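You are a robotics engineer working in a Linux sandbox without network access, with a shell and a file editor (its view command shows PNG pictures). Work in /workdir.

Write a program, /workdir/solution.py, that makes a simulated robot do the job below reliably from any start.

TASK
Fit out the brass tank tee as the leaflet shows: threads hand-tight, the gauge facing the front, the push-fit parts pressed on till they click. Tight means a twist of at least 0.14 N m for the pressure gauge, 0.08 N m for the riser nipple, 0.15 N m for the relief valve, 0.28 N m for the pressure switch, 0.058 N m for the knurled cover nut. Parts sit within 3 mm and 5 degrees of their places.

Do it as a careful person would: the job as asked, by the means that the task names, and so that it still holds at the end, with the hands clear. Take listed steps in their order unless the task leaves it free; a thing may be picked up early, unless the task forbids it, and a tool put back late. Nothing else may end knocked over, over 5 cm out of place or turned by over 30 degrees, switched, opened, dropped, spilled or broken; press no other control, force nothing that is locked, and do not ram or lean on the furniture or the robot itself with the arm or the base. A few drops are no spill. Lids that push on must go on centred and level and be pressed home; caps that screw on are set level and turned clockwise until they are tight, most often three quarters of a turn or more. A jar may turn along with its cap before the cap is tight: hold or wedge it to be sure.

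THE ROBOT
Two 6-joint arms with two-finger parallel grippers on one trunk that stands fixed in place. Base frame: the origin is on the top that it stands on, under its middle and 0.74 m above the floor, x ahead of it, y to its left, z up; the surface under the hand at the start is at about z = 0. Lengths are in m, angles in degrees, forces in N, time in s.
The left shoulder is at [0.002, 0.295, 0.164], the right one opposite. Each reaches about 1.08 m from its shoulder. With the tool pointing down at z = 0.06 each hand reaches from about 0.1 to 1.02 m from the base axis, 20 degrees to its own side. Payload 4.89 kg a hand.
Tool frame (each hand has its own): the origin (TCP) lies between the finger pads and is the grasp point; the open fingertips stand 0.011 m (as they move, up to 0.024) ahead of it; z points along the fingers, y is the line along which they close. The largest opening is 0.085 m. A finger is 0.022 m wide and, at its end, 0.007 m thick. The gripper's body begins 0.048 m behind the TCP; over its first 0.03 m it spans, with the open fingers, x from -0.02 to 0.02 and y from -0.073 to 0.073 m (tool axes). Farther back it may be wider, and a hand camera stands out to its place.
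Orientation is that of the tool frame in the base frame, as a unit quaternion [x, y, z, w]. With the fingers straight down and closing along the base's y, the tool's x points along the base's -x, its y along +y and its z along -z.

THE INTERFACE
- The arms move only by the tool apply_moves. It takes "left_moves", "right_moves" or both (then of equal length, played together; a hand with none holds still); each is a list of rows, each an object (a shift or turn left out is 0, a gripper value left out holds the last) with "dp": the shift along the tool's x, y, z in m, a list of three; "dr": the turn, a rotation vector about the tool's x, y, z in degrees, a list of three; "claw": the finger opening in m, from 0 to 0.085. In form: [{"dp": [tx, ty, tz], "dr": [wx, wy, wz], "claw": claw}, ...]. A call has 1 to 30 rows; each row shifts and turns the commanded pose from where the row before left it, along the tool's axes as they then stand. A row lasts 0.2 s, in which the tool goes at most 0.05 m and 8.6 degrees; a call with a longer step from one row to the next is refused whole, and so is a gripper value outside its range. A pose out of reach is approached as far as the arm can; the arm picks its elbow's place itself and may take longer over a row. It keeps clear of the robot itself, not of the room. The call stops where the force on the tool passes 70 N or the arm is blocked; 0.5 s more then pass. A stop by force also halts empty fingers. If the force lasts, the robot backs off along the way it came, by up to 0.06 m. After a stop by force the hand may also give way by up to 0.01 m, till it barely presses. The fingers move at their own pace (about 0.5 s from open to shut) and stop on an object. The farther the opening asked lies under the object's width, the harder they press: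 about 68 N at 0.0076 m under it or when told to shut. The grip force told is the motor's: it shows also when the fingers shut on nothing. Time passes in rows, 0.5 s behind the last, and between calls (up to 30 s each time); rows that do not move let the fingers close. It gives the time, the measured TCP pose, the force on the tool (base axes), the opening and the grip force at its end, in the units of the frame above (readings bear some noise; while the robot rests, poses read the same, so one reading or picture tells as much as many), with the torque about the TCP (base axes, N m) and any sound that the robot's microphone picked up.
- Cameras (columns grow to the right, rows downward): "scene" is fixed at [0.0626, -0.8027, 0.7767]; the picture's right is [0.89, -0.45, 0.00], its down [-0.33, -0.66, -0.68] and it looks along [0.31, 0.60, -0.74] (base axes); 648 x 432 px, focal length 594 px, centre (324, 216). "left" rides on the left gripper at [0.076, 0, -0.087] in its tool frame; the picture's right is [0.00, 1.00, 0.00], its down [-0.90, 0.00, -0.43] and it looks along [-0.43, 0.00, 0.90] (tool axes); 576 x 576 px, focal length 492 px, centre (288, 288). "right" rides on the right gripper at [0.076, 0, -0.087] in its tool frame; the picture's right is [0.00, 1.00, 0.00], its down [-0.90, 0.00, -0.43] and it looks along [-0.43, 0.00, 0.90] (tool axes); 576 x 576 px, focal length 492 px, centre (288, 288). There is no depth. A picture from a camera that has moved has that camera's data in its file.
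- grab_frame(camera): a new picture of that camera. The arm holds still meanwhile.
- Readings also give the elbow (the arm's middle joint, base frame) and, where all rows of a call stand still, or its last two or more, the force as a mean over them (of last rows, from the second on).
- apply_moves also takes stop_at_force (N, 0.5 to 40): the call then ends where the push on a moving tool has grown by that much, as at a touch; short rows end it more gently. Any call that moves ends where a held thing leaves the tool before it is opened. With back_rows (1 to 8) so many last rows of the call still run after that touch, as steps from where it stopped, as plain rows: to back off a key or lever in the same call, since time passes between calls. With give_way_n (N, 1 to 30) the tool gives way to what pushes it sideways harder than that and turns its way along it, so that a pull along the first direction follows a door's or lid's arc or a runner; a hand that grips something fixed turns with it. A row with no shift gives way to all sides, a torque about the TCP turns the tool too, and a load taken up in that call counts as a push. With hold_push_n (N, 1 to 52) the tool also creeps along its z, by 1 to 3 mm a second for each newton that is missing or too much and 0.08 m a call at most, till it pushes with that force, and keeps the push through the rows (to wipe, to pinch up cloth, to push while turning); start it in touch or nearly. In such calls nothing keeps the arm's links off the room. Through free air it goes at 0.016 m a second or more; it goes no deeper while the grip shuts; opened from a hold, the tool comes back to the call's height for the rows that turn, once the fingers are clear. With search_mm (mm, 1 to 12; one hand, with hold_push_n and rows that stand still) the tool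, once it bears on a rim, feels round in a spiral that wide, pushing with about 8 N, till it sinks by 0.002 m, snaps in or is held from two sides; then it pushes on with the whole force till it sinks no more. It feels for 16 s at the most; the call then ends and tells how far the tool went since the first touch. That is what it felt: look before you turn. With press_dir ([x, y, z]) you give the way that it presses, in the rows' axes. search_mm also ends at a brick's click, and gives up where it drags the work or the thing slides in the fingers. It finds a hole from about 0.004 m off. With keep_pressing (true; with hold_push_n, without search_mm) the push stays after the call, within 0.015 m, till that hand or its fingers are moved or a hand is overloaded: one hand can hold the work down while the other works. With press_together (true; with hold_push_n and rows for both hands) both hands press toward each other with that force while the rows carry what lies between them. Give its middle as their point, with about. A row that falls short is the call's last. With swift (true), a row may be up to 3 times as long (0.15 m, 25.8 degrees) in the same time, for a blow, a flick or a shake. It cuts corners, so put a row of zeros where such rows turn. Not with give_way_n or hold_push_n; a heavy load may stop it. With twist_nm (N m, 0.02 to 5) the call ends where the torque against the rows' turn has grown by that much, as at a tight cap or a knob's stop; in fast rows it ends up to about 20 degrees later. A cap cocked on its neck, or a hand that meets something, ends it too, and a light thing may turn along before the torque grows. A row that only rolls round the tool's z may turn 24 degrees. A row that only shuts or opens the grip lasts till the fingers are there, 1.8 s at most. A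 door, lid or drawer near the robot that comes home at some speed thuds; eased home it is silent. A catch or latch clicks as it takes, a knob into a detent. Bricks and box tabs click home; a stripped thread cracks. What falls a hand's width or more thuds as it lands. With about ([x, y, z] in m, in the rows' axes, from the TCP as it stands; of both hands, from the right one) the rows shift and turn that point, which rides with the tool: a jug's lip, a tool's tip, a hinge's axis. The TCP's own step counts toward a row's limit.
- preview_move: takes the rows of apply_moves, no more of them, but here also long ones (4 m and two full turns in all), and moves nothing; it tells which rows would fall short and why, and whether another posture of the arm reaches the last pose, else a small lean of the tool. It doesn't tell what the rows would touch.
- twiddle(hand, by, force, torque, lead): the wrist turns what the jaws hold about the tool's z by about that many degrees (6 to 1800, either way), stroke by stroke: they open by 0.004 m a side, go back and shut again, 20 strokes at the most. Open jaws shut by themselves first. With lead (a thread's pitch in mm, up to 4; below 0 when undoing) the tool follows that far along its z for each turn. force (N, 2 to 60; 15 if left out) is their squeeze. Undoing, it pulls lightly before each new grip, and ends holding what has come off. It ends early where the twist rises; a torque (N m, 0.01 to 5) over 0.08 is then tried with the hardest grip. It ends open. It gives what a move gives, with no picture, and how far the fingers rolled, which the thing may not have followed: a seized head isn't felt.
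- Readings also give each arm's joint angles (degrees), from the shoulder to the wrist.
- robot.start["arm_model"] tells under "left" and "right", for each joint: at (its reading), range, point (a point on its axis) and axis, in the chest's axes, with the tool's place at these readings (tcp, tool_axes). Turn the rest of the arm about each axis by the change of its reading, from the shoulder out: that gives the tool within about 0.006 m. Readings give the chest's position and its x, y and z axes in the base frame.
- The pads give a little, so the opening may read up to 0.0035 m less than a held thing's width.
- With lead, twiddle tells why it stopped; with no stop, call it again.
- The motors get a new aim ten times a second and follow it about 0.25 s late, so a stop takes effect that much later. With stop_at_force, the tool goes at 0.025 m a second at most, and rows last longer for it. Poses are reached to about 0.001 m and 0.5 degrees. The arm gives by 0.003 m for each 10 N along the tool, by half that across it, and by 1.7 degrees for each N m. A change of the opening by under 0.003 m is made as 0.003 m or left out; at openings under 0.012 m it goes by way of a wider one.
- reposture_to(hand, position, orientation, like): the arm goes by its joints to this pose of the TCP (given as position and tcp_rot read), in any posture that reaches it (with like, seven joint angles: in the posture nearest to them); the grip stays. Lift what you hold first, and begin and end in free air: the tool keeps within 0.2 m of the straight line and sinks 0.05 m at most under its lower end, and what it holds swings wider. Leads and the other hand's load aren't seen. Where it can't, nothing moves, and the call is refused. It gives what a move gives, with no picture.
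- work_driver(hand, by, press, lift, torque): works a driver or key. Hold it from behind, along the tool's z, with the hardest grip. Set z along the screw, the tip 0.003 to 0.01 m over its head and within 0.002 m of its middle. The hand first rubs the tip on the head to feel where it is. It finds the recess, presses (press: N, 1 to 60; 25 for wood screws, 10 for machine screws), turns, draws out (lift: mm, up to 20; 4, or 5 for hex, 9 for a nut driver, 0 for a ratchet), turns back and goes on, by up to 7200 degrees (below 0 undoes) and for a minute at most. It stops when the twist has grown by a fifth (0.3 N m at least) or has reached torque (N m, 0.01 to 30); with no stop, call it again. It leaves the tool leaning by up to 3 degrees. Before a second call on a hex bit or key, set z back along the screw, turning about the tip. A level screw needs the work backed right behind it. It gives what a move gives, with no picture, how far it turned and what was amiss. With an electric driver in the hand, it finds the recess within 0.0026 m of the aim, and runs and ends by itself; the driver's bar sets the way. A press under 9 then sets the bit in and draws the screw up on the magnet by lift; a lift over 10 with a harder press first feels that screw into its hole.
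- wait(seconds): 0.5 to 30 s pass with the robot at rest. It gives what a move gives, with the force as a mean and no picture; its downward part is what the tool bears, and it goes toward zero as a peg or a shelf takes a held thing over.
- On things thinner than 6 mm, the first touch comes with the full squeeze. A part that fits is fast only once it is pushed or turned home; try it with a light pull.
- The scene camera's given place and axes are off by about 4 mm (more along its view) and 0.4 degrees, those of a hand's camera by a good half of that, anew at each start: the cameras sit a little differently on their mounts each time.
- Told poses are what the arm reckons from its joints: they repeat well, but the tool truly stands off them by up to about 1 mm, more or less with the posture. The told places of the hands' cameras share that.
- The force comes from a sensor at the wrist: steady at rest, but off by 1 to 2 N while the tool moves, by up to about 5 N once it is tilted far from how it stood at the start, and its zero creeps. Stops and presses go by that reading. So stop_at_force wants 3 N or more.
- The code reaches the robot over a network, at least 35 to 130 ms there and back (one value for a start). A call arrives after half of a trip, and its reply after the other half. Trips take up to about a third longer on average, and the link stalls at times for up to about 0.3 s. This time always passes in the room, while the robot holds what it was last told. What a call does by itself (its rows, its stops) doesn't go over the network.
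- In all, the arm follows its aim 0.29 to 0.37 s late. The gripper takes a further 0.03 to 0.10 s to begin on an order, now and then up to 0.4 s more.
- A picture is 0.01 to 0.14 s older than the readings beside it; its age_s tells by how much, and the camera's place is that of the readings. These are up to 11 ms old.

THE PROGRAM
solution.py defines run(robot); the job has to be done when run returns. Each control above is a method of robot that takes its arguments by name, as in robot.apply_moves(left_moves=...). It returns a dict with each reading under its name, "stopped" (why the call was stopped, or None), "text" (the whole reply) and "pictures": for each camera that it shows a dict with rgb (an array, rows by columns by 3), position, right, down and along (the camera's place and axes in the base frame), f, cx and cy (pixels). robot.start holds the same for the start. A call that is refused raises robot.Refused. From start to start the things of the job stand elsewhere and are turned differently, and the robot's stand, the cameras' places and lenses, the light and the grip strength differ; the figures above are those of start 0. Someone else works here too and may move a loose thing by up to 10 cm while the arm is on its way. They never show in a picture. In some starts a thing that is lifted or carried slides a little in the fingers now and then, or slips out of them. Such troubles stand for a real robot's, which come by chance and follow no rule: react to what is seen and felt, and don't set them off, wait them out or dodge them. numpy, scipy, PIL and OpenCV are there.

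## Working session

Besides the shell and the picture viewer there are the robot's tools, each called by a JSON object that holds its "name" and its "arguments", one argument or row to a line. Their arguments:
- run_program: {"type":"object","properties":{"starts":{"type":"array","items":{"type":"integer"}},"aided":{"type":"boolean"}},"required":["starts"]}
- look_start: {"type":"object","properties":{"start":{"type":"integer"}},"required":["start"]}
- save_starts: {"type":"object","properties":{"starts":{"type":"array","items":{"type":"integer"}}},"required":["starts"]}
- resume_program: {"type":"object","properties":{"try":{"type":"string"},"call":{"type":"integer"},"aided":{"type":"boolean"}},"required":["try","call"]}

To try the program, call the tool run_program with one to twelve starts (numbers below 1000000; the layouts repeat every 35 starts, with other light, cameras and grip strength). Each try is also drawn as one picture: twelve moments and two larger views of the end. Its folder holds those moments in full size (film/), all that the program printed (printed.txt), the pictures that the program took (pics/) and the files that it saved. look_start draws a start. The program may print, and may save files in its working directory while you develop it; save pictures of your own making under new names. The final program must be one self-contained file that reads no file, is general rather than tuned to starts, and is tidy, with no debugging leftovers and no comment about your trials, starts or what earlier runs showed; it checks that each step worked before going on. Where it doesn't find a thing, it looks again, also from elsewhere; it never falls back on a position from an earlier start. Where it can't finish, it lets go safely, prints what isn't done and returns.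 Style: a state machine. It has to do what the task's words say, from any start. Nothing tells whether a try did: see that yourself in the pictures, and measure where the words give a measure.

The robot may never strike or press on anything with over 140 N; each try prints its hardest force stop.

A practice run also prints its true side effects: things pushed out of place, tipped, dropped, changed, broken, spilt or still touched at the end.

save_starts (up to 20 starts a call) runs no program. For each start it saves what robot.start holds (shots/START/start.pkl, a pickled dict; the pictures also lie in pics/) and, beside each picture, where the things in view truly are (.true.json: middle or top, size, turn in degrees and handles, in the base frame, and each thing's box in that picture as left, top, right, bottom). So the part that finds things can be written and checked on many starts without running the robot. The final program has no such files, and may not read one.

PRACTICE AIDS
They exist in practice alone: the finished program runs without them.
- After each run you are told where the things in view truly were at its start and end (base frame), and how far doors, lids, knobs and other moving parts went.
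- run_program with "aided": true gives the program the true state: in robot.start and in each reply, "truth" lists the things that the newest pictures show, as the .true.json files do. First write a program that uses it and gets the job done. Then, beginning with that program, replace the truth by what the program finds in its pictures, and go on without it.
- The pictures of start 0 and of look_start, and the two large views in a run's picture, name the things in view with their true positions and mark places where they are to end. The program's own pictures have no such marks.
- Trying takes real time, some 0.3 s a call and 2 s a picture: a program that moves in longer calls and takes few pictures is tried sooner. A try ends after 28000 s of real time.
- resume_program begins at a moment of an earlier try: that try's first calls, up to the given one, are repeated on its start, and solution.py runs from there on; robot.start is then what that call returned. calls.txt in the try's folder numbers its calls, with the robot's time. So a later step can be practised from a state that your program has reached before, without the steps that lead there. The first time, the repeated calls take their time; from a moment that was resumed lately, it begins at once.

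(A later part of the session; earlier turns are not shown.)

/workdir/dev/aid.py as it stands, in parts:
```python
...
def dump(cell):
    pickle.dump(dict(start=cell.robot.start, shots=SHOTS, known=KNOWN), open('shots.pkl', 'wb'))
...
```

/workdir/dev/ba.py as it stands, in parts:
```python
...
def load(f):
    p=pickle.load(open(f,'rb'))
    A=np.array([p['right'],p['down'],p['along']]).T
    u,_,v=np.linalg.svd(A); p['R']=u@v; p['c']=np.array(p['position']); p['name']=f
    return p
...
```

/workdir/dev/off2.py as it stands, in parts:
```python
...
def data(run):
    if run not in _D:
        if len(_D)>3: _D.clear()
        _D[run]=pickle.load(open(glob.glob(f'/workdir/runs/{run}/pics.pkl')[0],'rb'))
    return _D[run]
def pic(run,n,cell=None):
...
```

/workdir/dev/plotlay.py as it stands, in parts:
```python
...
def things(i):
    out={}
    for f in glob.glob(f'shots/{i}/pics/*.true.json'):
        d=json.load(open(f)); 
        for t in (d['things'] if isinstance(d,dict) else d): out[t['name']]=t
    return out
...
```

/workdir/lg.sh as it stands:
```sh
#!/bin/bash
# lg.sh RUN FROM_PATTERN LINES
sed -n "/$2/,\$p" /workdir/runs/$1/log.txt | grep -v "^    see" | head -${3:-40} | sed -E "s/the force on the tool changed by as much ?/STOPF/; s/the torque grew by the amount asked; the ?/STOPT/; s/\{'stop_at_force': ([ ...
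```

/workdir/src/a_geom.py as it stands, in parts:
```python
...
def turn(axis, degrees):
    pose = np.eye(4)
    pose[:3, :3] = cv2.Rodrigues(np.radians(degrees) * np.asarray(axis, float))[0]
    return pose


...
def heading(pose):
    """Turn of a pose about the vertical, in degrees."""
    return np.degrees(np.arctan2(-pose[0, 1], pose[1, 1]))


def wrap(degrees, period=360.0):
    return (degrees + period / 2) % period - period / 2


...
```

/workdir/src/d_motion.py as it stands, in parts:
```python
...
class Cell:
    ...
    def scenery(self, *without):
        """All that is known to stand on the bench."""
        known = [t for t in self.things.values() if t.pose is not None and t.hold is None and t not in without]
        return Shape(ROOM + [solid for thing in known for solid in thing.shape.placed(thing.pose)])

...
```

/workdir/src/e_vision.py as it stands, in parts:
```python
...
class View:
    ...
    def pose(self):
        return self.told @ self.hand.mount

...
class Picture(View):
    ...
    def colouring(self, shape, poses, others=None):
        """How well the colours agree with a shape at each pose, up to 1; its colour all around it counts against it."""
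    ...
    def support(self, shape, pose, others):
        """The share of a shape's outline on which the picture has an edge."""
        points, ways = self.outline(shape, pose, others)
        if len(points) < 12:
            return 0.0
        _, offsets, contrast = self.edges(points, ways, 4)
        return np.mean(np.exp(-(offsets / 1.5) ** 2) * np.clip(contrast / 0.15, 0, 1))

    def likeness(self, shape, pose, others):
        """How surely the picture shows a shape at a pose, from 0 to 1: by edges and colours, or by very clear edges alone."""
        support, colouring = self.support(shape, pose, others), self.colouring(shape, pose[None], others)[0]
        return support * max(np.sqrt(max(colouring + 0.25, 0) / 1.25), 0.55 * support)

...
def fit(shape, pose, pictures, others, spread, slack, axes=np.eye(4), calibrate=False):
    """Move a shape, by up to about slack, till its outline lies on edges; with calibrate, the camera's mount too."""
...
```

```bash
cd /workdir; ./lg.sh 044_start358 "^pick nipple" 14 200; grep -n "see nipple" runs/044_start358/log.txt | head -12 | cut -c1-150; echo; ./lg.sh 044_start44 "^pick switch" 75 190
```

```text
pick nipple left t=315 real=393 
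 fit 30 L0.64 s0.80 [0.3 0.1 0. ] [ 0. -0. 0.] [295.7 189.7 6. ] y-0.1  true [0.296,0.19,0.057] y0 t0 z0.006
 fit 31 L0.73 s0.82 [-0.5 0.3 0. ] [-0. 0. -0.] [295.2 190.1 6. ] y-0.1  true [0.296,0.19,0.057] y0 t0 z0.006
carry nipple left t=332 real=411 lag45.1 h6.1 w0.0132
 . l {} p[0.2969,0.1885,0.2351] r5.3 F[-0.2,0.1,0.0] M0.0 w0.0 the held thing left the tool; the comman 
SETBACK carry the nipple slipped out of the fingers w0.0 true [0.296,0.19,0.057] y-6 t0 z0.006
recover nipple left t=333 real=413 
find nipple left t=334 real=415 
 !! ["left hand out of reach,approached as far as the arm can: row 15 (row 15: the arm would meet the robots body; short by 0.005 m and 1.0 degrees)"] [-22.4,-46.1,0.0,148.5,96.5,97.5,-52.6] [-36.1,7.
 NOT FOUND nipple False [295.2 190.1 6. ] y-0.1  true [0.296,0.19,0.057] y-6 t0 z0.006
SETBACK find it was not found None true [0.296,0.19,0.057] y-6 t0 z0.006
recover nipple None t=726 real=886 
find nipple None t=726 real=886 
 NOT FOUND nipple False [295.2 190.1 6. ] y-0.1  true [0.296,0.19,0.057] y-6 t0 z0.006
76:    see nipple 32 ['0.28 [273 166]', '0.21 [270  83]'] 1.5s
77:    see nipple 33 ['0.67 [294 189]', '0.60 [296 189]', '0.43 [249  59]'] 1.4s
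78:    see nipple 34 ['0.25 [275 164]', '0.16 [267  89]'] 1.4s
79:    see nipple 35 ['0.25 [172 161]', '0.16 [259 157]', '0.15 [300 160]'] 0.5s
80:    see nipple 37 ['0.35 [ 276 -255]', '0.26 [ 275 -242]', '0.25 [ 239 -406]'] 0.3s
81:    see nipple 39 ['0.27 [272  84]', '0.25 [270  85]'] 0.2s
82:    see nipple 42 ['0.65 [297 190]', '0.48 [264 274]', '0.25 [308 161]'] 0.2s
83:    see nipple 43 ['0.38 [276  79]', '0.27 [296 189]', '0.26 [305 171]'] 1.1s
84:    see nipple 44 ['0.52 [296 189]', '0.41 [296 189]', '0.39 [229 254]'] 1.2s
85:    see nipple 45 ['0.31 [296 189]', '0.21 [284  79]', '0.21 [284  79]'] 1.0s
86:    see nipple 46 ['0.20 [297 187]', '0.16 [297 186]', '0.15 [296 190]'] 0.9s
87:    see nipple 47 ['0.43 [295 188]', '0.38 [295 188]', '0.21 [301 224]'] 1.2s

pick switch right t=516 real=637 
 fit 32 L0.61 s0.65 [ 0. -1.2 0. ] [-0. 0. -0.1] [ 296.1 -390.7 20. ] y-0.1  true [0.296,-0.39,0.064] y0 t0 z0.02
 fit 33 L0.47 s0.51 [ 0.2 -0.4 0. ] [-0. -0. -0.4] [ 296.3 -391.1 20. ] y-0.6  true [0.296,-0.39,0.064] y0 t0 z0.02
carry switch right t=532 real=655 lag-0.8 h-70.9 w0.0461
 fit 34 L0.30 s0.42 [ 0.5 -0.1 0.8] [ 0. -0. -0.] [316.5 -59.6 233.1] y179.7  true [0.317,-0.061,0.274] y-180 t1 z0.229
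 fit 34 L0.50 s0.66 [-1.3 0. 2.2] [-0.1 -3.6 0.1] [316.5 -57.8 231.7] y179.6 up[ 0. -0.06 1. ] true [0.317,-0.061,0.274] y-180 t1 z0.229
 fit 34 L0.50 s0.65 [-1.2 0. -4.6] [-0.1 -3.3 0.1] [316.5 -57.9 231.5] y179.6 up[ 0. -0.06 1. ] true [0.317,-0.061,0.274] y-180 t1 z0.229
start_thread switch right t=547 real=676 lag-0.0 h50.0 w0.0461
 . r {hold_push_n: 8,press_dir: [-0.05857520191619265,-0.0004918764123224227,0.9982828776344268]} p[0.3169,-0.0576,0.2292] r-51.4 F[-0.3,-2.3,4.8] M-0.03 w0.0461 
 . r t0.3 p[0.3165,-0.0574,0.2275] r-38.0 F[0.4,2.3,0.4] M0.0 w0.0461 
 . r {} p[0.3166,-0.0576,0.2987] r-37.9 F[0.6,-0.8,-0.3] M-0.05 w0.0032 the held thing left the tool; the comman 
SETBACK start_thread the switch slipped out of the fingers w0.0032 true [0.312,-0.106,0.148] y151 t80 z0.098
recover switch right t=558 real=692 
find switch right t=561 real=695 
 located switch 45 [439.2 -80.8 35.7] y-109.3 up[ 0.92 0.01 -0.4 ] true [0.452,-0.043,0.019] y71 t113 z-0.024
choose_grip switch None t=680 real=889 
shove switch right t=680 real=893 
find switch right t=728 real=936 
 located switch 49 [434.1 -99. 34.9] y75.5 up[-0.92 -0. -0.39] true [0.444,-0.061,0.019] y75 t113 z-0.024
choose_grip switch None t=769 real=1017 
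shove switch left t=769 real=1020 
 !! [left hand out of reach,approached as far as the arm can: row 27 (row 27: the arm would meet the other arm; short by 0.027 m and 3.0 degrees)] [66.5,1.1,0.0,81.8,94.7,89.1,0.0] [-35.0,-1
SETBACK shove the left arm did not get there: out of reach w0.0 true [0.444,-0.061,0.019] y75 t113 z-0.024
recover switch left t=807 real=1052 
find switch left t=808 real=1054 
choose_grip switch None t=808 real=1054 
shove switch right t=808 real=1057 
find switch right t=836 real=1084 
 located switch 58 [421.4 -62. 36.4] y-111.4 up[ 0.91 0.01 -0.41] true [0.436,-0.026,0.019] y68 t113 z-0.024
choose_grip switch None t=946 real=1265 
 plan False grip [ 4. -0. 40.] y180.0 up[-1. 0. -0.] goal [ 562. -371. 36.4] y98.6 up[ 0.91 0.01 -0.41]
pick switch right t=946 real=1265 
 fit 59 L0.42 s0.57 [-0.4 -0.1 -0.4] [ 0.4 0.6 -0.6] [421. -62.1 35.9] y-112.0 up[ 0.91 0. -0.41] true [0.436,-0.026,0.019] y68 t113 z-0.024
 fit 60 L0.46 s0.53 [0.7 0.5 0.9] [-0.1 0.8 0.1] [421.6 -61.6 36.9] y-111.9 up[ 0.91 -0.01 -0.41] true [0.436,-0.026,0.019] y68 t113 z-0.024
carry switch right t=978 real=1295 lag149.5 h72.9 w0.0760
 fit 61 L0.36 s0.40 [ 0.1 -0.1 -0.3] [ 0. -0. -0.] [ 562.1 -370.9 107.1] y98.7 up[ 0.91 0.01 -0.41] true [0.568,-0.409,0.089] y-81 t113 z0.045
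 fit 61 L0.39 s0.41 [-0.1 -0.1 0.7] [ 0.2 2.3 -0.1] [ 562.1 -370.7 106.1] y98.9 up[ 0.9 0.01 -0.45] true [0.568,-0.409,0.089] y-81 t113 z0.045
 fit 61 L0.24 s0.38 [ 0.3 -0. -0.1] [ 0.3 -0. -0. ] [ 561.6 -367.9 100.6] y98.8 up[ 0.91 0.01 -0.41] true [0.568,-0.409,0.089] y-81 t113 z0.045
 fit 61 L0.11 s0.26 [-4.9 -0.1 7.5] [ 0.2 -1. -0.1] [ 562.1 -372.7 80.9] y98.8 up[0.99 0.01 0.12] true [0.568,-0.409,0.089] y-81 t113 z0.045
 fit 61 L0.19 s0.30 [ 4.9 -0.1 -4.3] [ 0.2 5.1 -0.1] [ 561.6 -367.8 106. ] y98.8 up[ 0.97 0.01 -0.25] true [0.568,-0.409,0.089] y-81 t113 z0.045
 fit 61 L0.40 s0.45 [0.3 0.1 2.7] [ 0.3 -0.3 0. ] [ 562.3 -371.1 108.1] y98.7 up[ 0.91 0.01 -0.4 ] true [0.568,-0.409,0.089] y-81 t113 z0.045
 fit 61 L0.20 s0.36 [-1.3 0.1 3.2] [ 0.2 -4.9 0.1] [ 563.3 -376.9 116.4] y98.7 up[ 0.83 0.01 -0.56] true [0.568,-0.409,0.089] y-81 t113 z0.045
 fit 61 L0.15 s0.24 [-0.5 -0. 4.1] [-0. -9.7 0. ] [ 564.1 -382.6 123.9] y98.6 up[ 0.71 0.01 -0.7 ] true [0.568,-0.409,0.089] y-81 t113 z0.045
 fit 61 L0.10 s0.28 [ 6.2 -0.1 -9.7] [ 0.2 3.2 -0.1] [ 561.4 -366.8 94.7] y98.8 up[1. 0.01 0.05] true [0.568,-0.409,0.089] y-81 t113 z0.045
 fit 61 L0.23 s0.34 [ 2.9 -0.1 -1.2] [0.1 4.5 0. ] [ 561.2 -365.6 96. ] y98.7 up[ 0.97 0.01 -0.24] true [0.568,-0.409,0.089] y-81 t113 z0.045
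 fit 61 L0.43 s0.47 [ 0.3 -0. -1.4] [ 0.3 -0.9 0. ] [ 562. -369.9 105.4] y98.7 up[ 0.92 0.01 -0.39] true [0.568,-0.409,0.089] y-81 t113 z0.045
 fit 61 L0.33 s0.40 [ 3.2 -0. -1.4] [ 0.2 1. -0.1] [ 562.4 -371.9 116.1] y98.8 up[ 0.76 0.01 -0.64] true [0.568,-0.409,0.089] y-81 t113 z0.045
 fit 61 L0.11 s0.19 [ 3.2 -0.1 -1.5] [-0.1 -0.3 -0. ] [ 563.4 -378.7 124.1] y98.6 up[ 0.59 0.01 -0.81] true [0.568,-0.409,0.089] y-81 t113 z0.045
 fit 61 L0.15 s0.24 [-0.4 -0. 2. ] [ 0.1 1.5 -0. ] [ 561. -365.2 74.9] y98.7 up[1. 0.01 0.08] true [0.568,-0.409,0.089] y-81 t113 z0.045
 fit 61 L0.19 s0.30 [ 0.6 0. -0.9] [0. 2.7 0. ] [ 561.1 -364.8 88.4] y98.6 up[ 0.98 0.01 -0.21] true [0.568,-0.409,0.089] y-81 t113 z0.045
 fit 61 L0.26 s0.38 [ 0.3 -0.1 -0.3] [ 0.2 0.9 -0.1] [ 561.4 -366.7 98.1] y98.8 up[ 0.91 0.01 -0.42] true [0.568,-0.409,0.089] y-81 t113 z0.045
 fit 61 L0.27 s0.31 [ 1.1 -0.1 -1.3] [ 0.2 -3.7 -0.1] [ 562.1 -370.9 108.8] y98.8 up[ 0.82 0.01 -0.58] true [0.568,-0.409,0.089] y-81 t113 z0.045
 fit 61 L0.27 s0.42 [-4.7 0.1 -1.4] [ 0.3 12.1 -0.1] [ 564.2 -383. 114.4] y98.9 up[ 0.4 0.01 -0.92] true [0.568,-0.409,0.089] y-81 t113 z0.045
 fit 61 L0.13 s0.24 [-4.3 -0. 6.6] [-0. -6.1 0. ] [ 560.8 -364.4 63.6] y98.6 up[0.98 0.01 0.21] true [0.568,-0.409,0.089] y-81 t113 z0.045
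 fit 61 L0.19 s0.29 [-1.2 -0. 1.3] [ 0. -0.5 0. ] [ 560.7 -363.1 80.2] y98.6 up[ 0.99 0.01 -0.15] true [0.568,-0.409,0.089] y-81 t113 z0.045
 fit 61 L0.24 s0.34 [ 0.3 -0. -6.3] [ 0. 2.3 -0. ] [ 561.4 -366.6 98. ] y98.7 up[ 0.9 0.01 -0.44] true [0.568,-0.409,0.089] y-81 t113 z0.045
 fit 61 L0.21 s0.34 [ 0.1 0. -0.5] [ 0.2 -2.2 -0.1] [ 561.9 -369.1 102.1] y98.8 up[ 0.8 0.01 -0.6 ] true [0.568,-0.409,0.089] y-81 t113 z0.045
 fit 61 L0.25 s0.31 [ 1.7 -0. -0.9] [ 0.2 -3.6 -0.1] [ 562.7 -374.5 111. ] y98.8 up[ 0.64 0.01 -0.77] true [0.568,-0.409,0.089] y-81 t113 z0.045
set_down switch right t=998 real=1331 lag0.1 h50.6 w0.0760
 . r f4 p[0.5675,-0.4078,0.0258] r55.3 F[0.0,-1.2,-3.3] M-0.06 w0.076 STOPF
 fit 62 L0.44 s0.58 [-0.6 1.9 -0.4] [-0.1 -0.8 0.1] [ 561.5 -369. 36. ] y98.6 up[ 0.91 -0. -0.41] true [0.568,-0.408,0.019] y-81 t113 z-0.024
find switch right t=1006 real=1341 
choose_grip switch None t=1006 real=1341 
 plan False grip [11.3 -0. 46.5] y180.0 up[-0.87 0. -0.5 ] goal [ 616.1 -399.3 0. ] y-90.0 
pick switch right t=1006 real=1342 
 fit 63 L0.46 s0.51 [-0. -0.4 0.7] [1.9 0.7 0.3] [ 561.4 -369.4 36.7] y98.9 up[ 0.9 0.01 -0.44] true [0.568,-0.408,0.019] y-81 t113 z-0.024
 fit 64 L0.31 s0.32 [ 0.3 0.4 -0.6] [-0.2 -2.1 -1.1] [ 561.7 -369. 36.1] y97.8 up[ 0.9 -0.03 -0.43] true [0.568,-0.408,0.019] y-81 t113 z-0.024
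carry switch right t=1022 real=1361 lag8.9 h107.6 w0.0760
 fit 65 L0.29 s0.58 [-0.3 0. 0.1] [ 0. -0.1 -0. ] [ 615.6 -398.6 69.9] y-90.0 up[-0.01 -0.01 1. ] true [0.616,-0.399,0.11] y91 t2 z0.065
 fit 65 L0.39 s0.61 [-1.7 0. 2.5] [ 0. -0.3 -0. ] [ 615.6 -395.8 70. ] y-90.1 up[-0.01 -0.01 1. ] true [0.616,-0.399,0.11] y91 t2 z0.065
 fit 65 L0.36 s0.54 [ 4. 0. -5.7] [-0.1 1.6 0. ] [ 615.5 -399.7 65.6] y-90.0 up[ 0.02 -0.01 1. ] true [0.616,-0.399,0.11] y91 t2 z0.065
set_down switch right t=1031 real=1375 lag-0.1 h49.8 w0.0760
 . r f4 p[0.6158,-0.4132,0.0507] r-142.4 F[0.1,-0.4,-3.5] M0.01 w0.076 STOPF
 fit 66 L0.34 s0.50 [-1. 1.4 -0. ] [0. 0. 0.1] [ 615.2 -398. -0. ] y-89.9  true [0.616,-0.402,0.044] y91 t0 z0.0
find switch right t=1039 real=1387 
```

```bash
cd /workdir; python3 - <<'E'
import re
L=open('runs/044_start44/log.txt').read().split('\n')
k=next(i for i,l in enumerate(L) if l.startswith('find switch right t=1039'))
for l in L[k:]:
    if l.startswith(('    see','    fit')) : continue
    l=re.sub(r"the force on the tool changed by as much ?","STOPF",l); l=re.sub(r"the torque grew by the amount asked; the ?","STOPT",l); l=re.sub(r"'press_dir': \[.*?\]","",l)
    print(re.sub(r' +',' ',l.replace(', ',',').replace("'",""))[:150])
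    if l.startswith('find cover'): break
E
cd dev; python3 - <<'E'
from off2 import *
d=data('044_start44'); last=None
for n,p in enumerate(d['pics']):
    k=p['known']; s=tuple((a,k[a]['yaw']) for a in ('relief','gauge') if a in k)
    if s!=last: print(n,p['reply']['t'],p['state'],s); last=s
E
grep -h "^release switch\|^check switch" -A1 ../runs/04[014]*/log.txt | grep -v "^--\|^check" | cut -c1-150 | sed -E 's/.*true/true/' | paste - - | head -30
```

```text
find switch right t=1039 real=1387 
choose_grip switch None t=1039 real=1387 
 plan True grip [ 0. 0. 51.5] y90.0 up[ 0. 0. -1.] goal [316. -59.5 164. ] y0.0 up[0. 0. 1.]
pick switch right t=1039 real=1387 
SETBACK pick it has moved w0.0644 true [0.616,-0.402,0.044] y91 t0 z0.0
recover switch right t=1046 real=1394 
find switch right t=1051 real=1397 
choose_grip switch None t=1051 real=1397 
 plan True grip [ 0. 0. 51.5] y90.0 up[ 0. 0. -1.] goal [316. -59.5 164. ] y0.0 up[0. 0. 1.]
pick switch right t=1051 real=1397 
carry switch right t=1066 real=1416 lag91.5 h-92.2 w0.0461
start_thread switch right t=1085 real=1448 lag-0.1 h49.4 w0.0461
 . r {hold_push_n: 8,} p[0.316,-0.0581,0.2202] r-52.9 F[-0.9,0.4,6.2] M-0.03 w0.0461 
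 . r {twist_nm: 0.3} p[0.3164,-0.0581,0.2201] r-39.1 F[0.8,0.9,4.0] M0.04 w0.0461 
 . r {stop_at_force: 18} p[0.3164,-0.0582,0.2202] r-39.1 F[1.9,2.0,-4.6] M0.03 w0.0461 STOPF
tighten switch right t=1095 real=1459 lag-13.9 h4.2 w0.0461
 . r {twist_nm: 0.33599999999999997} p[0.3164,-0.0604,0.2195] r104.8 F[-0.8,-11.8,1.3] M0.0 w0.0461 
 . r {twist_nm: 0.33599999999999997} p[0.3159,-0.0605,0.2193] r137.7 F[-4.2,-9.9,0.1] M-0.01 w0.0461 
 . r {twist_nm: 0.33599999999999997} p[0.3157,-0.0607,0.2192] r139.7 F[-3.2,-9.6,-0.8] M0.03 w0.0461 
 . r {twist_nm: 0.33599999999999997} p[0.3153,-0.0606,0.2191] r166.2 F[-2.9,-8.6,0.1] M-0.01 w0.0461 
 . r {twist_nm: 0.33599999999999997} p[0.3157,-0.0599,0.2191] r104.9 F[0.4,1.5,-0.3] M0.01 w0.0461 
 . r {twist_nm: 0.33599999999999997} p[0.3158,-0.0599,0.219] r137.2 F[2.4,2.7,-0.4] M0.02 w0.0461 
 . r {twist_nm: 0.33599999999999997} p[0.3158,-0.0598,0.219] r139.7 F[2.4,2.3,-0.7] M0.03 w0.0461 
 . r {twist_nm: 0.33599999999999997} p[0.3159,-0.0599,0.2189] r166.1 F[2.2,3.1,0.3] M0.04 w0.0461 
 . r {twist_nm: 0.33599999999999997} p[0.3163,-0.0604,0.2185] r104.7 F[-0.2,-1.4,-0.4] M0.03 w0.0461 
 . r {twist_nm: 0.33599999999999997} p[0.3159,-0.0602,0.2183] r137.6 F[-2.3,-5.7,0.8] M0.03 w0.0461 
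 . r {twist_nm: 0.33599999999999997} p[0.3159,-0.0602,0.2183] r139.7 F[-2.1,-5.5,0.4] M0.03 w0.0461 
 . r {twist_nm: 0.33599999999999997} p[0.3158,-0.0602,0.2182] r166.0 F[-4.3,-3.4,-0.5] M0.03 w0.0461 
 . r {twist_nm: 0.33599999999999997} p[0.3157,-0.0592,0.2184] r104.8 F[-0.6,4.8,0.3] M0.02 w0.0461 
 . r {twist_nm: 0.33599999999999997} p[0.316,-0.0592,0.2183] r137.5 F[1.6,7.0,-0.6] M0.02 w0.0461 
 . r {twist_nm: 0.33599999999999997} p[0.3161,-0.0593,0.2183] r140.3 F[1.7,7.8,0.1] M0.05 w0.0461 
 . r {twist_nm: 0.33599999999999997} p[0.3163,-0.0595,0.2181] r165.7 F[4.4,5.4,0.1] M0.02 w0.0461 
 . r {twist_nm: 0.33599999999999997} p[0.3163,-0.0602,0.2177] r105.0 F[-1.9,-5.0,0.8] M0.04 w0.0461 
 . r {twist_nm: 0.33599999999999997} p[0.316,-0.0602,0.2175] r137.8 F[-2.2,-4.4,0.4] M0.04 w0.0461 
 . r {twist_nm: 0.33599999999999997} p[0.316,-0.0602,0.2175] r140.1 F[-2.3,-5.3,0.5] M0.05 w0.0461 
 . r {twist_nm: 0.33599999999999997} p[0.3158,-0.0601,0.2174] r166.0 F[-2.1,-4.6,-0.1] M0.04 w0.0461 
 . r {twist_nm: 0.33599999999999997} p[0.3159,-0.0597,0.2177] r104.8 F[0.2,4.6,0.2] M0.1 w0.0461 
 . r {twist_nm: 0.33599999999999997} p[0.316,-0.0596,0.2175] r132.7 F[0.3,-0.3,0.2] M-0.18 w0.0461 STOPT
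 . r {twist_nm: 1.0} p[0.316,-0.0595,0.2177] r132.8 F[0.0,-1.3,0.1] M0.11 w0.0461 
 . r {twist_nm: 1.0} p[0.316,-0.0595,0.2177] r133.1 F[0.2,-1.1,0.2] M0.12 w0.0461 
 . r {twist_nm: 1.0} p[0.316,-0.0595,0.2177] r133.4 F[0.3,-1.5,0.2] M0.37 w0.0461 
 . r {twist_nm: 1.0} p[0.316,-0.0594,0.2177] r133.5 F[0.4,-1.6,0.4] M0.48 w0.0461 
release switch right t=1226 real=1627 lag-6.7 h2.2 w0.0461
check switch right t=1229 real=1630 
find cover right t=1229 real=1631 
0 0.0 None ()
2 12.8 ('look_around', 'gauge') (('relief', -90.0), ('gauge', -90.0))
31 515.5 ('check', 'relief') (('relief', -89.0), ('gauge', -90.0))
35 565.8 ('find', 'switch') (('relief', -66.0), ('gauge', -90.0))
release switch right t=825 real=906 lag2.4 h1.7 w0.0461	true [0.266, -0.06, 0.208] y3 t0 z0.164
release switch right t=722 real=765 lag1.9 h2.4 w0.0461	true [0.316, -0.16, 0.208] y-178 t0 z0.164
release switch right t=837 real=889 lag-0.2 h2.1 w0.0461	true [0.266, -0.16, 0.208] y0 t0 z0.164
release switch right t=881 real=1092 lag0.1 h1.5 w0.0459	true [0.316, -0.11, 0.208] y-180 t0 z0.164
release switch right t=724 real=919 lag0.1 h1.8 w0.0461	true [0.316, -0.06, 0.208] y-180 t0 z0.164
release switch left t=758 real=1006 lag2.3 h1.8 w0.0461	true [0.266, -0.06, 0.208] y2 t0 z0.164
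release switch left t=787 real=1001 lag2.1 h1.3 w0.0459	true [0.266, -0.06, 0.208] y2 t0 z0.164
release switch left t=830 real=1071 lag1.8 h1.8 w0.0460	true [0.266, -0.06, 0.208] y2 t0 z0.164
release switch left t=864 real=1100 lag2.0 h2.0 w0.0460	true [0.266, -0.06, 0.208] y2 t0 z0.164
release switch right t=764 real=964 lag2.3 h1.8 w0.0460	true [0.316, -0.16, 0.208] y-178 t0 z0.164
release switch right t=733 real=912 lag2.2 h1.6 w0.0461	true [0.316, -0.01, 0.208] y-178 t0 z0.164
release switch right t=707 real=891 lag1.8 h1.6 w0.0459	true [0.316, -0.16, 0.208] y-178 t0 z0.164
release switch right t=712 real=920 lag2.5 h1.5 w0.0459	true [0.316, -0.01, 0.208] y-177 t0 z0.164
release switch right t=1226 real=1627 lag-6.7 h2.2 w0.0461	true [0.316, -0.06, 0.208] y174 t0 z0.164
```

```bash
cd /workdir; ./lg.sh 044_start44 "^find valve" 48 200 | sed -E 's/press_dir: \[[^]]*\]//'; for r in runs/04[014]_*; do grep -A1 "^check valve" $r/log.txt | tail -1 | sed -E 's/.*\] (y[-0-9.]+).*true.*\] (y[-0-9]+).*/\1 \2;/' | tr '\n' ' '; done
```

```text
find valve left t=1490 real=1961 
choose_grip valve None t=1490 real=1961 
 plan False grip [ -2.9 -12.7 66. ] y77.3 up[-1. 0. -0.] goal [581. 312.5 16.6] y107.2 up[-0.22 -0.98 0. ]
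pick valve left t=1490 real=1961 
 fit 80 L0.61 s0.76 [-0. -0.2 -0.2] [ 0.5 -1.4 0.2] [374.4 142.1 16.3] y-72.3 up[-0.25 -0.97 0. ] true [0.394,0.105,0.019] y-72 t90 z-0.011
 fit 81 L0.40 s0.67 [ 0.1 -0.2 0.4] [ 0.4 -0.6 -0. ] [374.4 141.9 16.8] y-71.6 up[-0.26 -0.97 -0. ] true [0.394,0.105,0.019] y-72 t90 z-0.011
carry valve left t=1510 real=1980 lag181.4 h72.3 w0.0340
 fit 82 L0.26 s0.37 [ 0.4 -0.1 0.3] [-0. -0. 0.] [581.3 312.6 86.2] y106.5 up[-0.22 -0.98 0. ] true [0.561,0.35,0.087] y90 t86 z0.055
 fit 82 L0.58 s0.72 [-0.9 -0.3 4.7] [ 0.1 -4.2 -0.1] [581.1 314. 81.8] y88.5 up[-0.22 -0.97 0.08] true [0.561,0.35,0.087] y90 t86 z0.055
 fit 82 L0.57 s0.72 [-0.9 -0.3 -2.2] [-0. -4.2 -0.1] [581.1 314. 81.8] y88.6 up[-0.22 -0.97 0.08] true [0.561,0.35,0.087] y90 t86 z0.055
set_down valve left t=1518 real=1992 lag1.3 h50.5 w0.0336
 . l f4 p[0.5609,0.3757,0.0296] r94.9 F[0.2,-0.6,-1.8] M0.01 w0.0336 STOPF
 fit 83 L0.62 s0.66 [ 0.8 -0.4 0.4] [-0.5 0.7 0.2] [581.8 312.1 17. ] y108.3 up[-0.23 -0.97 -0. ] true [0.562,0.348,0.019] y108 t90 z-0.011
find valve left t=1527 real=2001 
choose_grip valve None t=1527 real=2001 
 plan False grip [ -2.4 -10.1 72. ] y76.4 up[-0.87 0. -0.5 ] goal [568.9 350.6 0. ] y-0.0 
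pick valve left t=1527 real=2001 
 fit 84 L0.63 s0.73 [ 0.3 -0.1 -0.2] [-0.4 1.8 -0. ] [582.1 312. 16.8] y107.7 up[-0.27 -0.96 -0. ] true [0.562,0.348,0.019] y108 t90 z-0.011
 fit 85 L0.58 s0.70 [ 0.1 -0.1 -0.2] [ 0.2 -0.1 0.1] [582.2 311.9 16.6] y107.4 up[-0.26 -0.96 0. ] true [0.562,0.348,0.019] y108 t90 z-0.011
carry valve left t=1542 real=2016 lag106.1 h89.1 w0.0340
 fit 86 L0.60 s0.69 [-0.2 -0. 1.4] [-0. 0. 0.] [569.1 351.9 69.4] y-0.1 up[-0. 0.01 1. ] true [0.561,0.351,0.11] y0 t0 z0.069
 fit 86 L0.62 s0.71 [-0.1 0. 1.5] [0. 0.3 0. ] [569.1 352. 69.3] y-0.1  true [0.561,0.351,0.11] y0 t0 z0.069
 fit 86 L0.62 s0.71 [-0.1 0. -5.5] [0. 0.3 0. ] [569.1 352. 69.3] y-0.1  true [0.561,0.351,0.11] y0 t0 z0.069
set_down valve left t=1551 real=2028 lag-0.1 h50.0 w0.0340
 . l f4 p[0.5661,0.3392,0.0728] r98.0 F[-1.5,2.5,0.5] M-0.26 w0.034 STOPF
 fit 87 L0.65 s0.71 [-0.1 0.8 0. ] [0. 0. 0.3] [568.8 351.4 0. ] y0.3  true [0.56,0.35,0.041] y0 t0 z0.0
find valve left t=1560 real=2038 
choose_grip valve None t=1560 real=2038 
 plan True grip [ 0. 0. 76.] y-30.3 up[ 0. 0. -1.] goal [ 316.1 -224.5 83. ] y0.0 
pick valve left t=1560 real=2038 
 fit 88 L0.41 s0.75 [-0.2 -1.4 -0. ] [ 0. -0. 0.2] [568.6 350. 0. ] y0.5  true [0.56,0.35,0.041] y0 t0 z0.0
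 fit 89 L0.47 s0.72 [-0.1 0.1 -0. ] [-0. -0. -0.4] [568.6 350.1 0. ] y0.1  true [0.56,0.35,0.041] y0 t0 z0.0
carry valve left t=1578 real=2055 lag-0.1 h-11.0 w0.0349
 fit 90 L0.30 s0.43 [0.1 0. 0.5] [ 0. -0. 1.4] [ 315. -224.5 153.3] y-1.2  true [0.308,-0.227,0.193] y11 t3 z0.151
 fit 90 L0.50 s0.65 [-3.8 0.5 1.4] [ 0. -2.9 1.7] [ 318.6 -226.1 152.4] y-1.6 up[ 0.04 -0.02 1. ] true [0.308,-0.227,0.193] y11 t3 z0.151
 fit 90 L0.29 s0.40 [-5.5 -0. -0.6] [ 0.2 -3.9 2.5] [ 319.8 -227.3 147.3] y-2.4 up[ 0.06 -0.04 1. ] true [0.308,-0.227,0.193] y11 t3 z0.151
slide_on valve left t=1597 real=2085 lag-0.2 h50.7 w0.0344
 . l f4 p[0.3159,-0.2249,0.1614] r28.0 F[0.7,-0.2,-1.5] M0.0 w0.0344 STOPF
press valve left t=1602 real=2092 lag-0.2 h0.9 w0.0344
 . l f4 p[0.3156,-0.2245,0.1904] r28.4 F[0.5,0.0,1.2] M0.01 w0.0183 STOPF
 . l {hold_push_n: 25} p[0.316,-0.2248,0.1902] r28.4 F[-0.6,1.0,23.1] M0.01 w0.0188 
 . l {hold_push_n: 38} p[0.3156,-0.2247,0.189] r28.5 F[-3.7,6.8,38.5] M0.01 w0.0192 [heard: snap]
release valve left t=1614 real=2104 
check valve left t=1617 real=2106 
 fit 91 L0.42 s0.63 [-0.1 0. -0. ] [-0. -0. 0.9] [ 315.9 -224.5 83. ] y0.9  true [0.308,-0.227,0.124] y13 t0 z0.083
find pipe left t=1617 real=2108 
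choose_grip pipe None t=1617 real=2108 
 plan True grip [ 0. 0. 98.] y-29.9 up[ 0. 0. -1.] goal [ 316.1 -224.5 140. ] y45.9 
y0.2 y1; y-0.6 y0; y0.3 y0; y-0.5 y0; y-0.0 y0; y0.5 y-1; y-0.8 y0; y0.4 y0; y-0.6 y-1; y1.7 y2; y0.9 y13; 
```

```bash
cd /workdir; python3 - <<'E'
import re,glob
for f in sorted(glob.glob('runs/0[34]*/log.txt')):
    L=open(f).read().split('\n')
    for i,l in enumerate(L):
        if l.startswith('pick valve') and 'plan True' in L[i-1]:
            seg=L[i:i+9]; c=next((k for k,x in enumerate(seg) if x.startswith('carry')),None)
            if c and 'fit' in seg[c+1]: print(f[5:-8],re.search(r'grip \[.*?\] y(\S+)',L[i-1]).group(1),seg[c].split()[-1],seg[c+1].split('true')[1].split(']')[1].split('z')[0],end=' | ')
E
cd dev; python3 off2.py 330 3 044_start44 89 90 91
```

```text
035_start40 -29.6 w0.0348  y0 t1  | 035_start49 -46.1 w0.0341  y0 t0  | 035_start68 -30.7 w0.0349  y1 t0  | 039_start52 -30.7 w0.0348  y0 t0  | 039_start57 15.9 w0.0341  y0 t0  | 039_start64 -59.6 w0.0348  y-1 t1  | 040_start62 -75.8 w0.0336  y0 t0  | 040_start75 43.9 w0.0339  y0 t0  | 041_start214 -61.2 w0.0347  y0 t1  | 041_start65 9.1 w0.0345  y-1 t0  | 041_start73 -89.4 w0.0348  y0 t2  | 041_start90 -120.5 w0.0348  y0 t0  | 044_start350 -15.1 w0.0335  y0 t0  | 044_start351 -90.4 w0.0324  y0 t0  | 044_start356 1.9 w0.0347  y0 t0  | 044_start357 -92.2 w0.0348  y0 t0  | 044_start44 -30.3 w0.0349  y11 t3  | 
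```

View /workdir/viz/m.png

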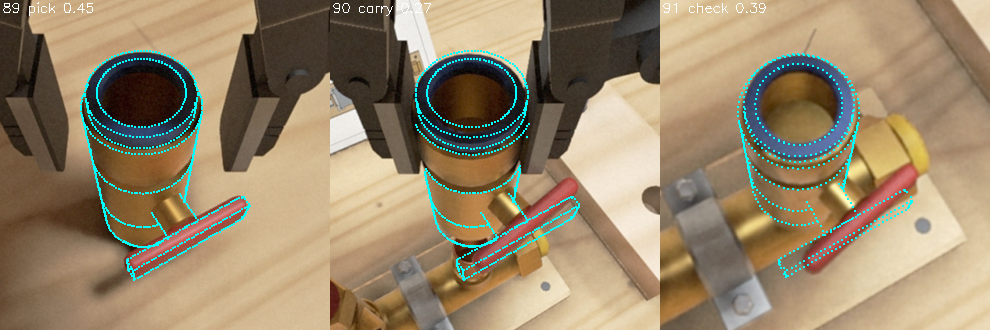

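```bash
cd /workdir/dev; cat > t8.py <<'E'
from off2 import *
SEATED=(0.0015,0.0015,0.0001,0.05,0.05,8)
k0=int(sys.argv[1]); res=[]
for f in sorted(glob.glob('/workdir/runs/0[34]*/pics.pkl'))[k0::2]:
    run=f.split('/')[-2]; d=data(run)
    for n,p in enumerate(d['pics']):
        s=p.get('state')
        if s and s[0]=='check' and s[1] in ('gauge','relief','switch','valve','cover'):
            cell,P=pic(run,n); t=cell.things[s[1]]; O=cell.scenery(t); k=p['known'][s[1]]; rep=180 if s[1] in('switch','cover') else 360
            true=wrap(k['yaw']+90,rep)
            fits=[fit(t.shape,t.pose@turn(Z,y),[P],O,SEATED,.003) for y in range(-40,41,8)]
            res.append((run,n,s[1],true,[(wrap(heading(q),rep),P.likeness(t.shape,q,O),P.support(t.shape,q,O),P.colouring(t.shape,q[None],O)[0]) for q in fits],wrap(heading(P.tool)-heading(t.pose))))
pickle.dump(res,open(f'carries{k0}.res','wb'))
E
(timeout 570 python3 t8.py 0 & timeout 570 python3 t8.py 1; wait); cat > t9.py <<'E'
import pickle,numpy as np
R=pickle.load(open('carries0.res','rb'))+pickle.load(open('carries1.res','rb'))
for part in 'gauge relief switch cover valve'.split():
    E=[r for r in R if r[2]==part]
    for nm,key in (('L+s',lambda f:f[1]+.5*f[2]),('s',lambda f:f[2])):
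        print(part,nm,*[f"{max(r[4],key=key)[0]-r[3]:.0f}"+(f'({r[5]:.0f})' if abs(max(r[4],key=key)[0]-r[3])>3 else '') for r in E])
E
python3 t9.py
```

```text
gauge L+s -0 -1 -0 -1 -1 -1 -0 -0 0 0 0 0 0 -1 -1 0 -1 1 -1 -0 -1 1 -0 -0 -1 -1 0 -0 -0
gauge s -0 -1 -0 -1 -1 -1 -0 -0 0 0 0 0 0 -1 -1 0 -1 1 -1 -0 -1 1 -0 -0 -1 -1 0 -0 -0
relief L+s -1 -1 -0 1 -40(-60) -0 -0 -0 0 -1 -0 -1 -0 -1 -0 -1 -0 1 -3(-60) 0 -1 -1 -0 -0 -0 0
relief s -1 -1 -0 1 -0 -0 -0 -0 0 -1 -0 -1 -0 -1 -0 -1 -0 1 -3(-60) 0 -1 -1 -0 -0 -0 0
switch L+s 0 -0 -0 -1 0 -1 0 0 -0 1 1 -0 -0 -0 -0 -0 -1 -0 -0 -0 0 0 0 -0
switch s 0 -0 -0 -1 0 -1 0 0 -0 1 1 -0 -0 -0 -0 -0 -1 -0 -0 -0 0 0 0 -0
cover L+s 0 -0 0 0 0 0 0 -0 1 -0 0 0 0 0 -0 -1 1 -0 -0
cover s 0 -0 0 0 0 0 0 -0 1 -0 0 0 0 0 -0 -1 1 -0 -0
valve L+s 0 0 0 -1 -0 2 1 -0 -0 0 0 -0 -1 0 -0 -1 0
valve s 0 0 0 -1 -0 2 1 -0 -0 0 0 -0 -1 0 -0 -1 0
```

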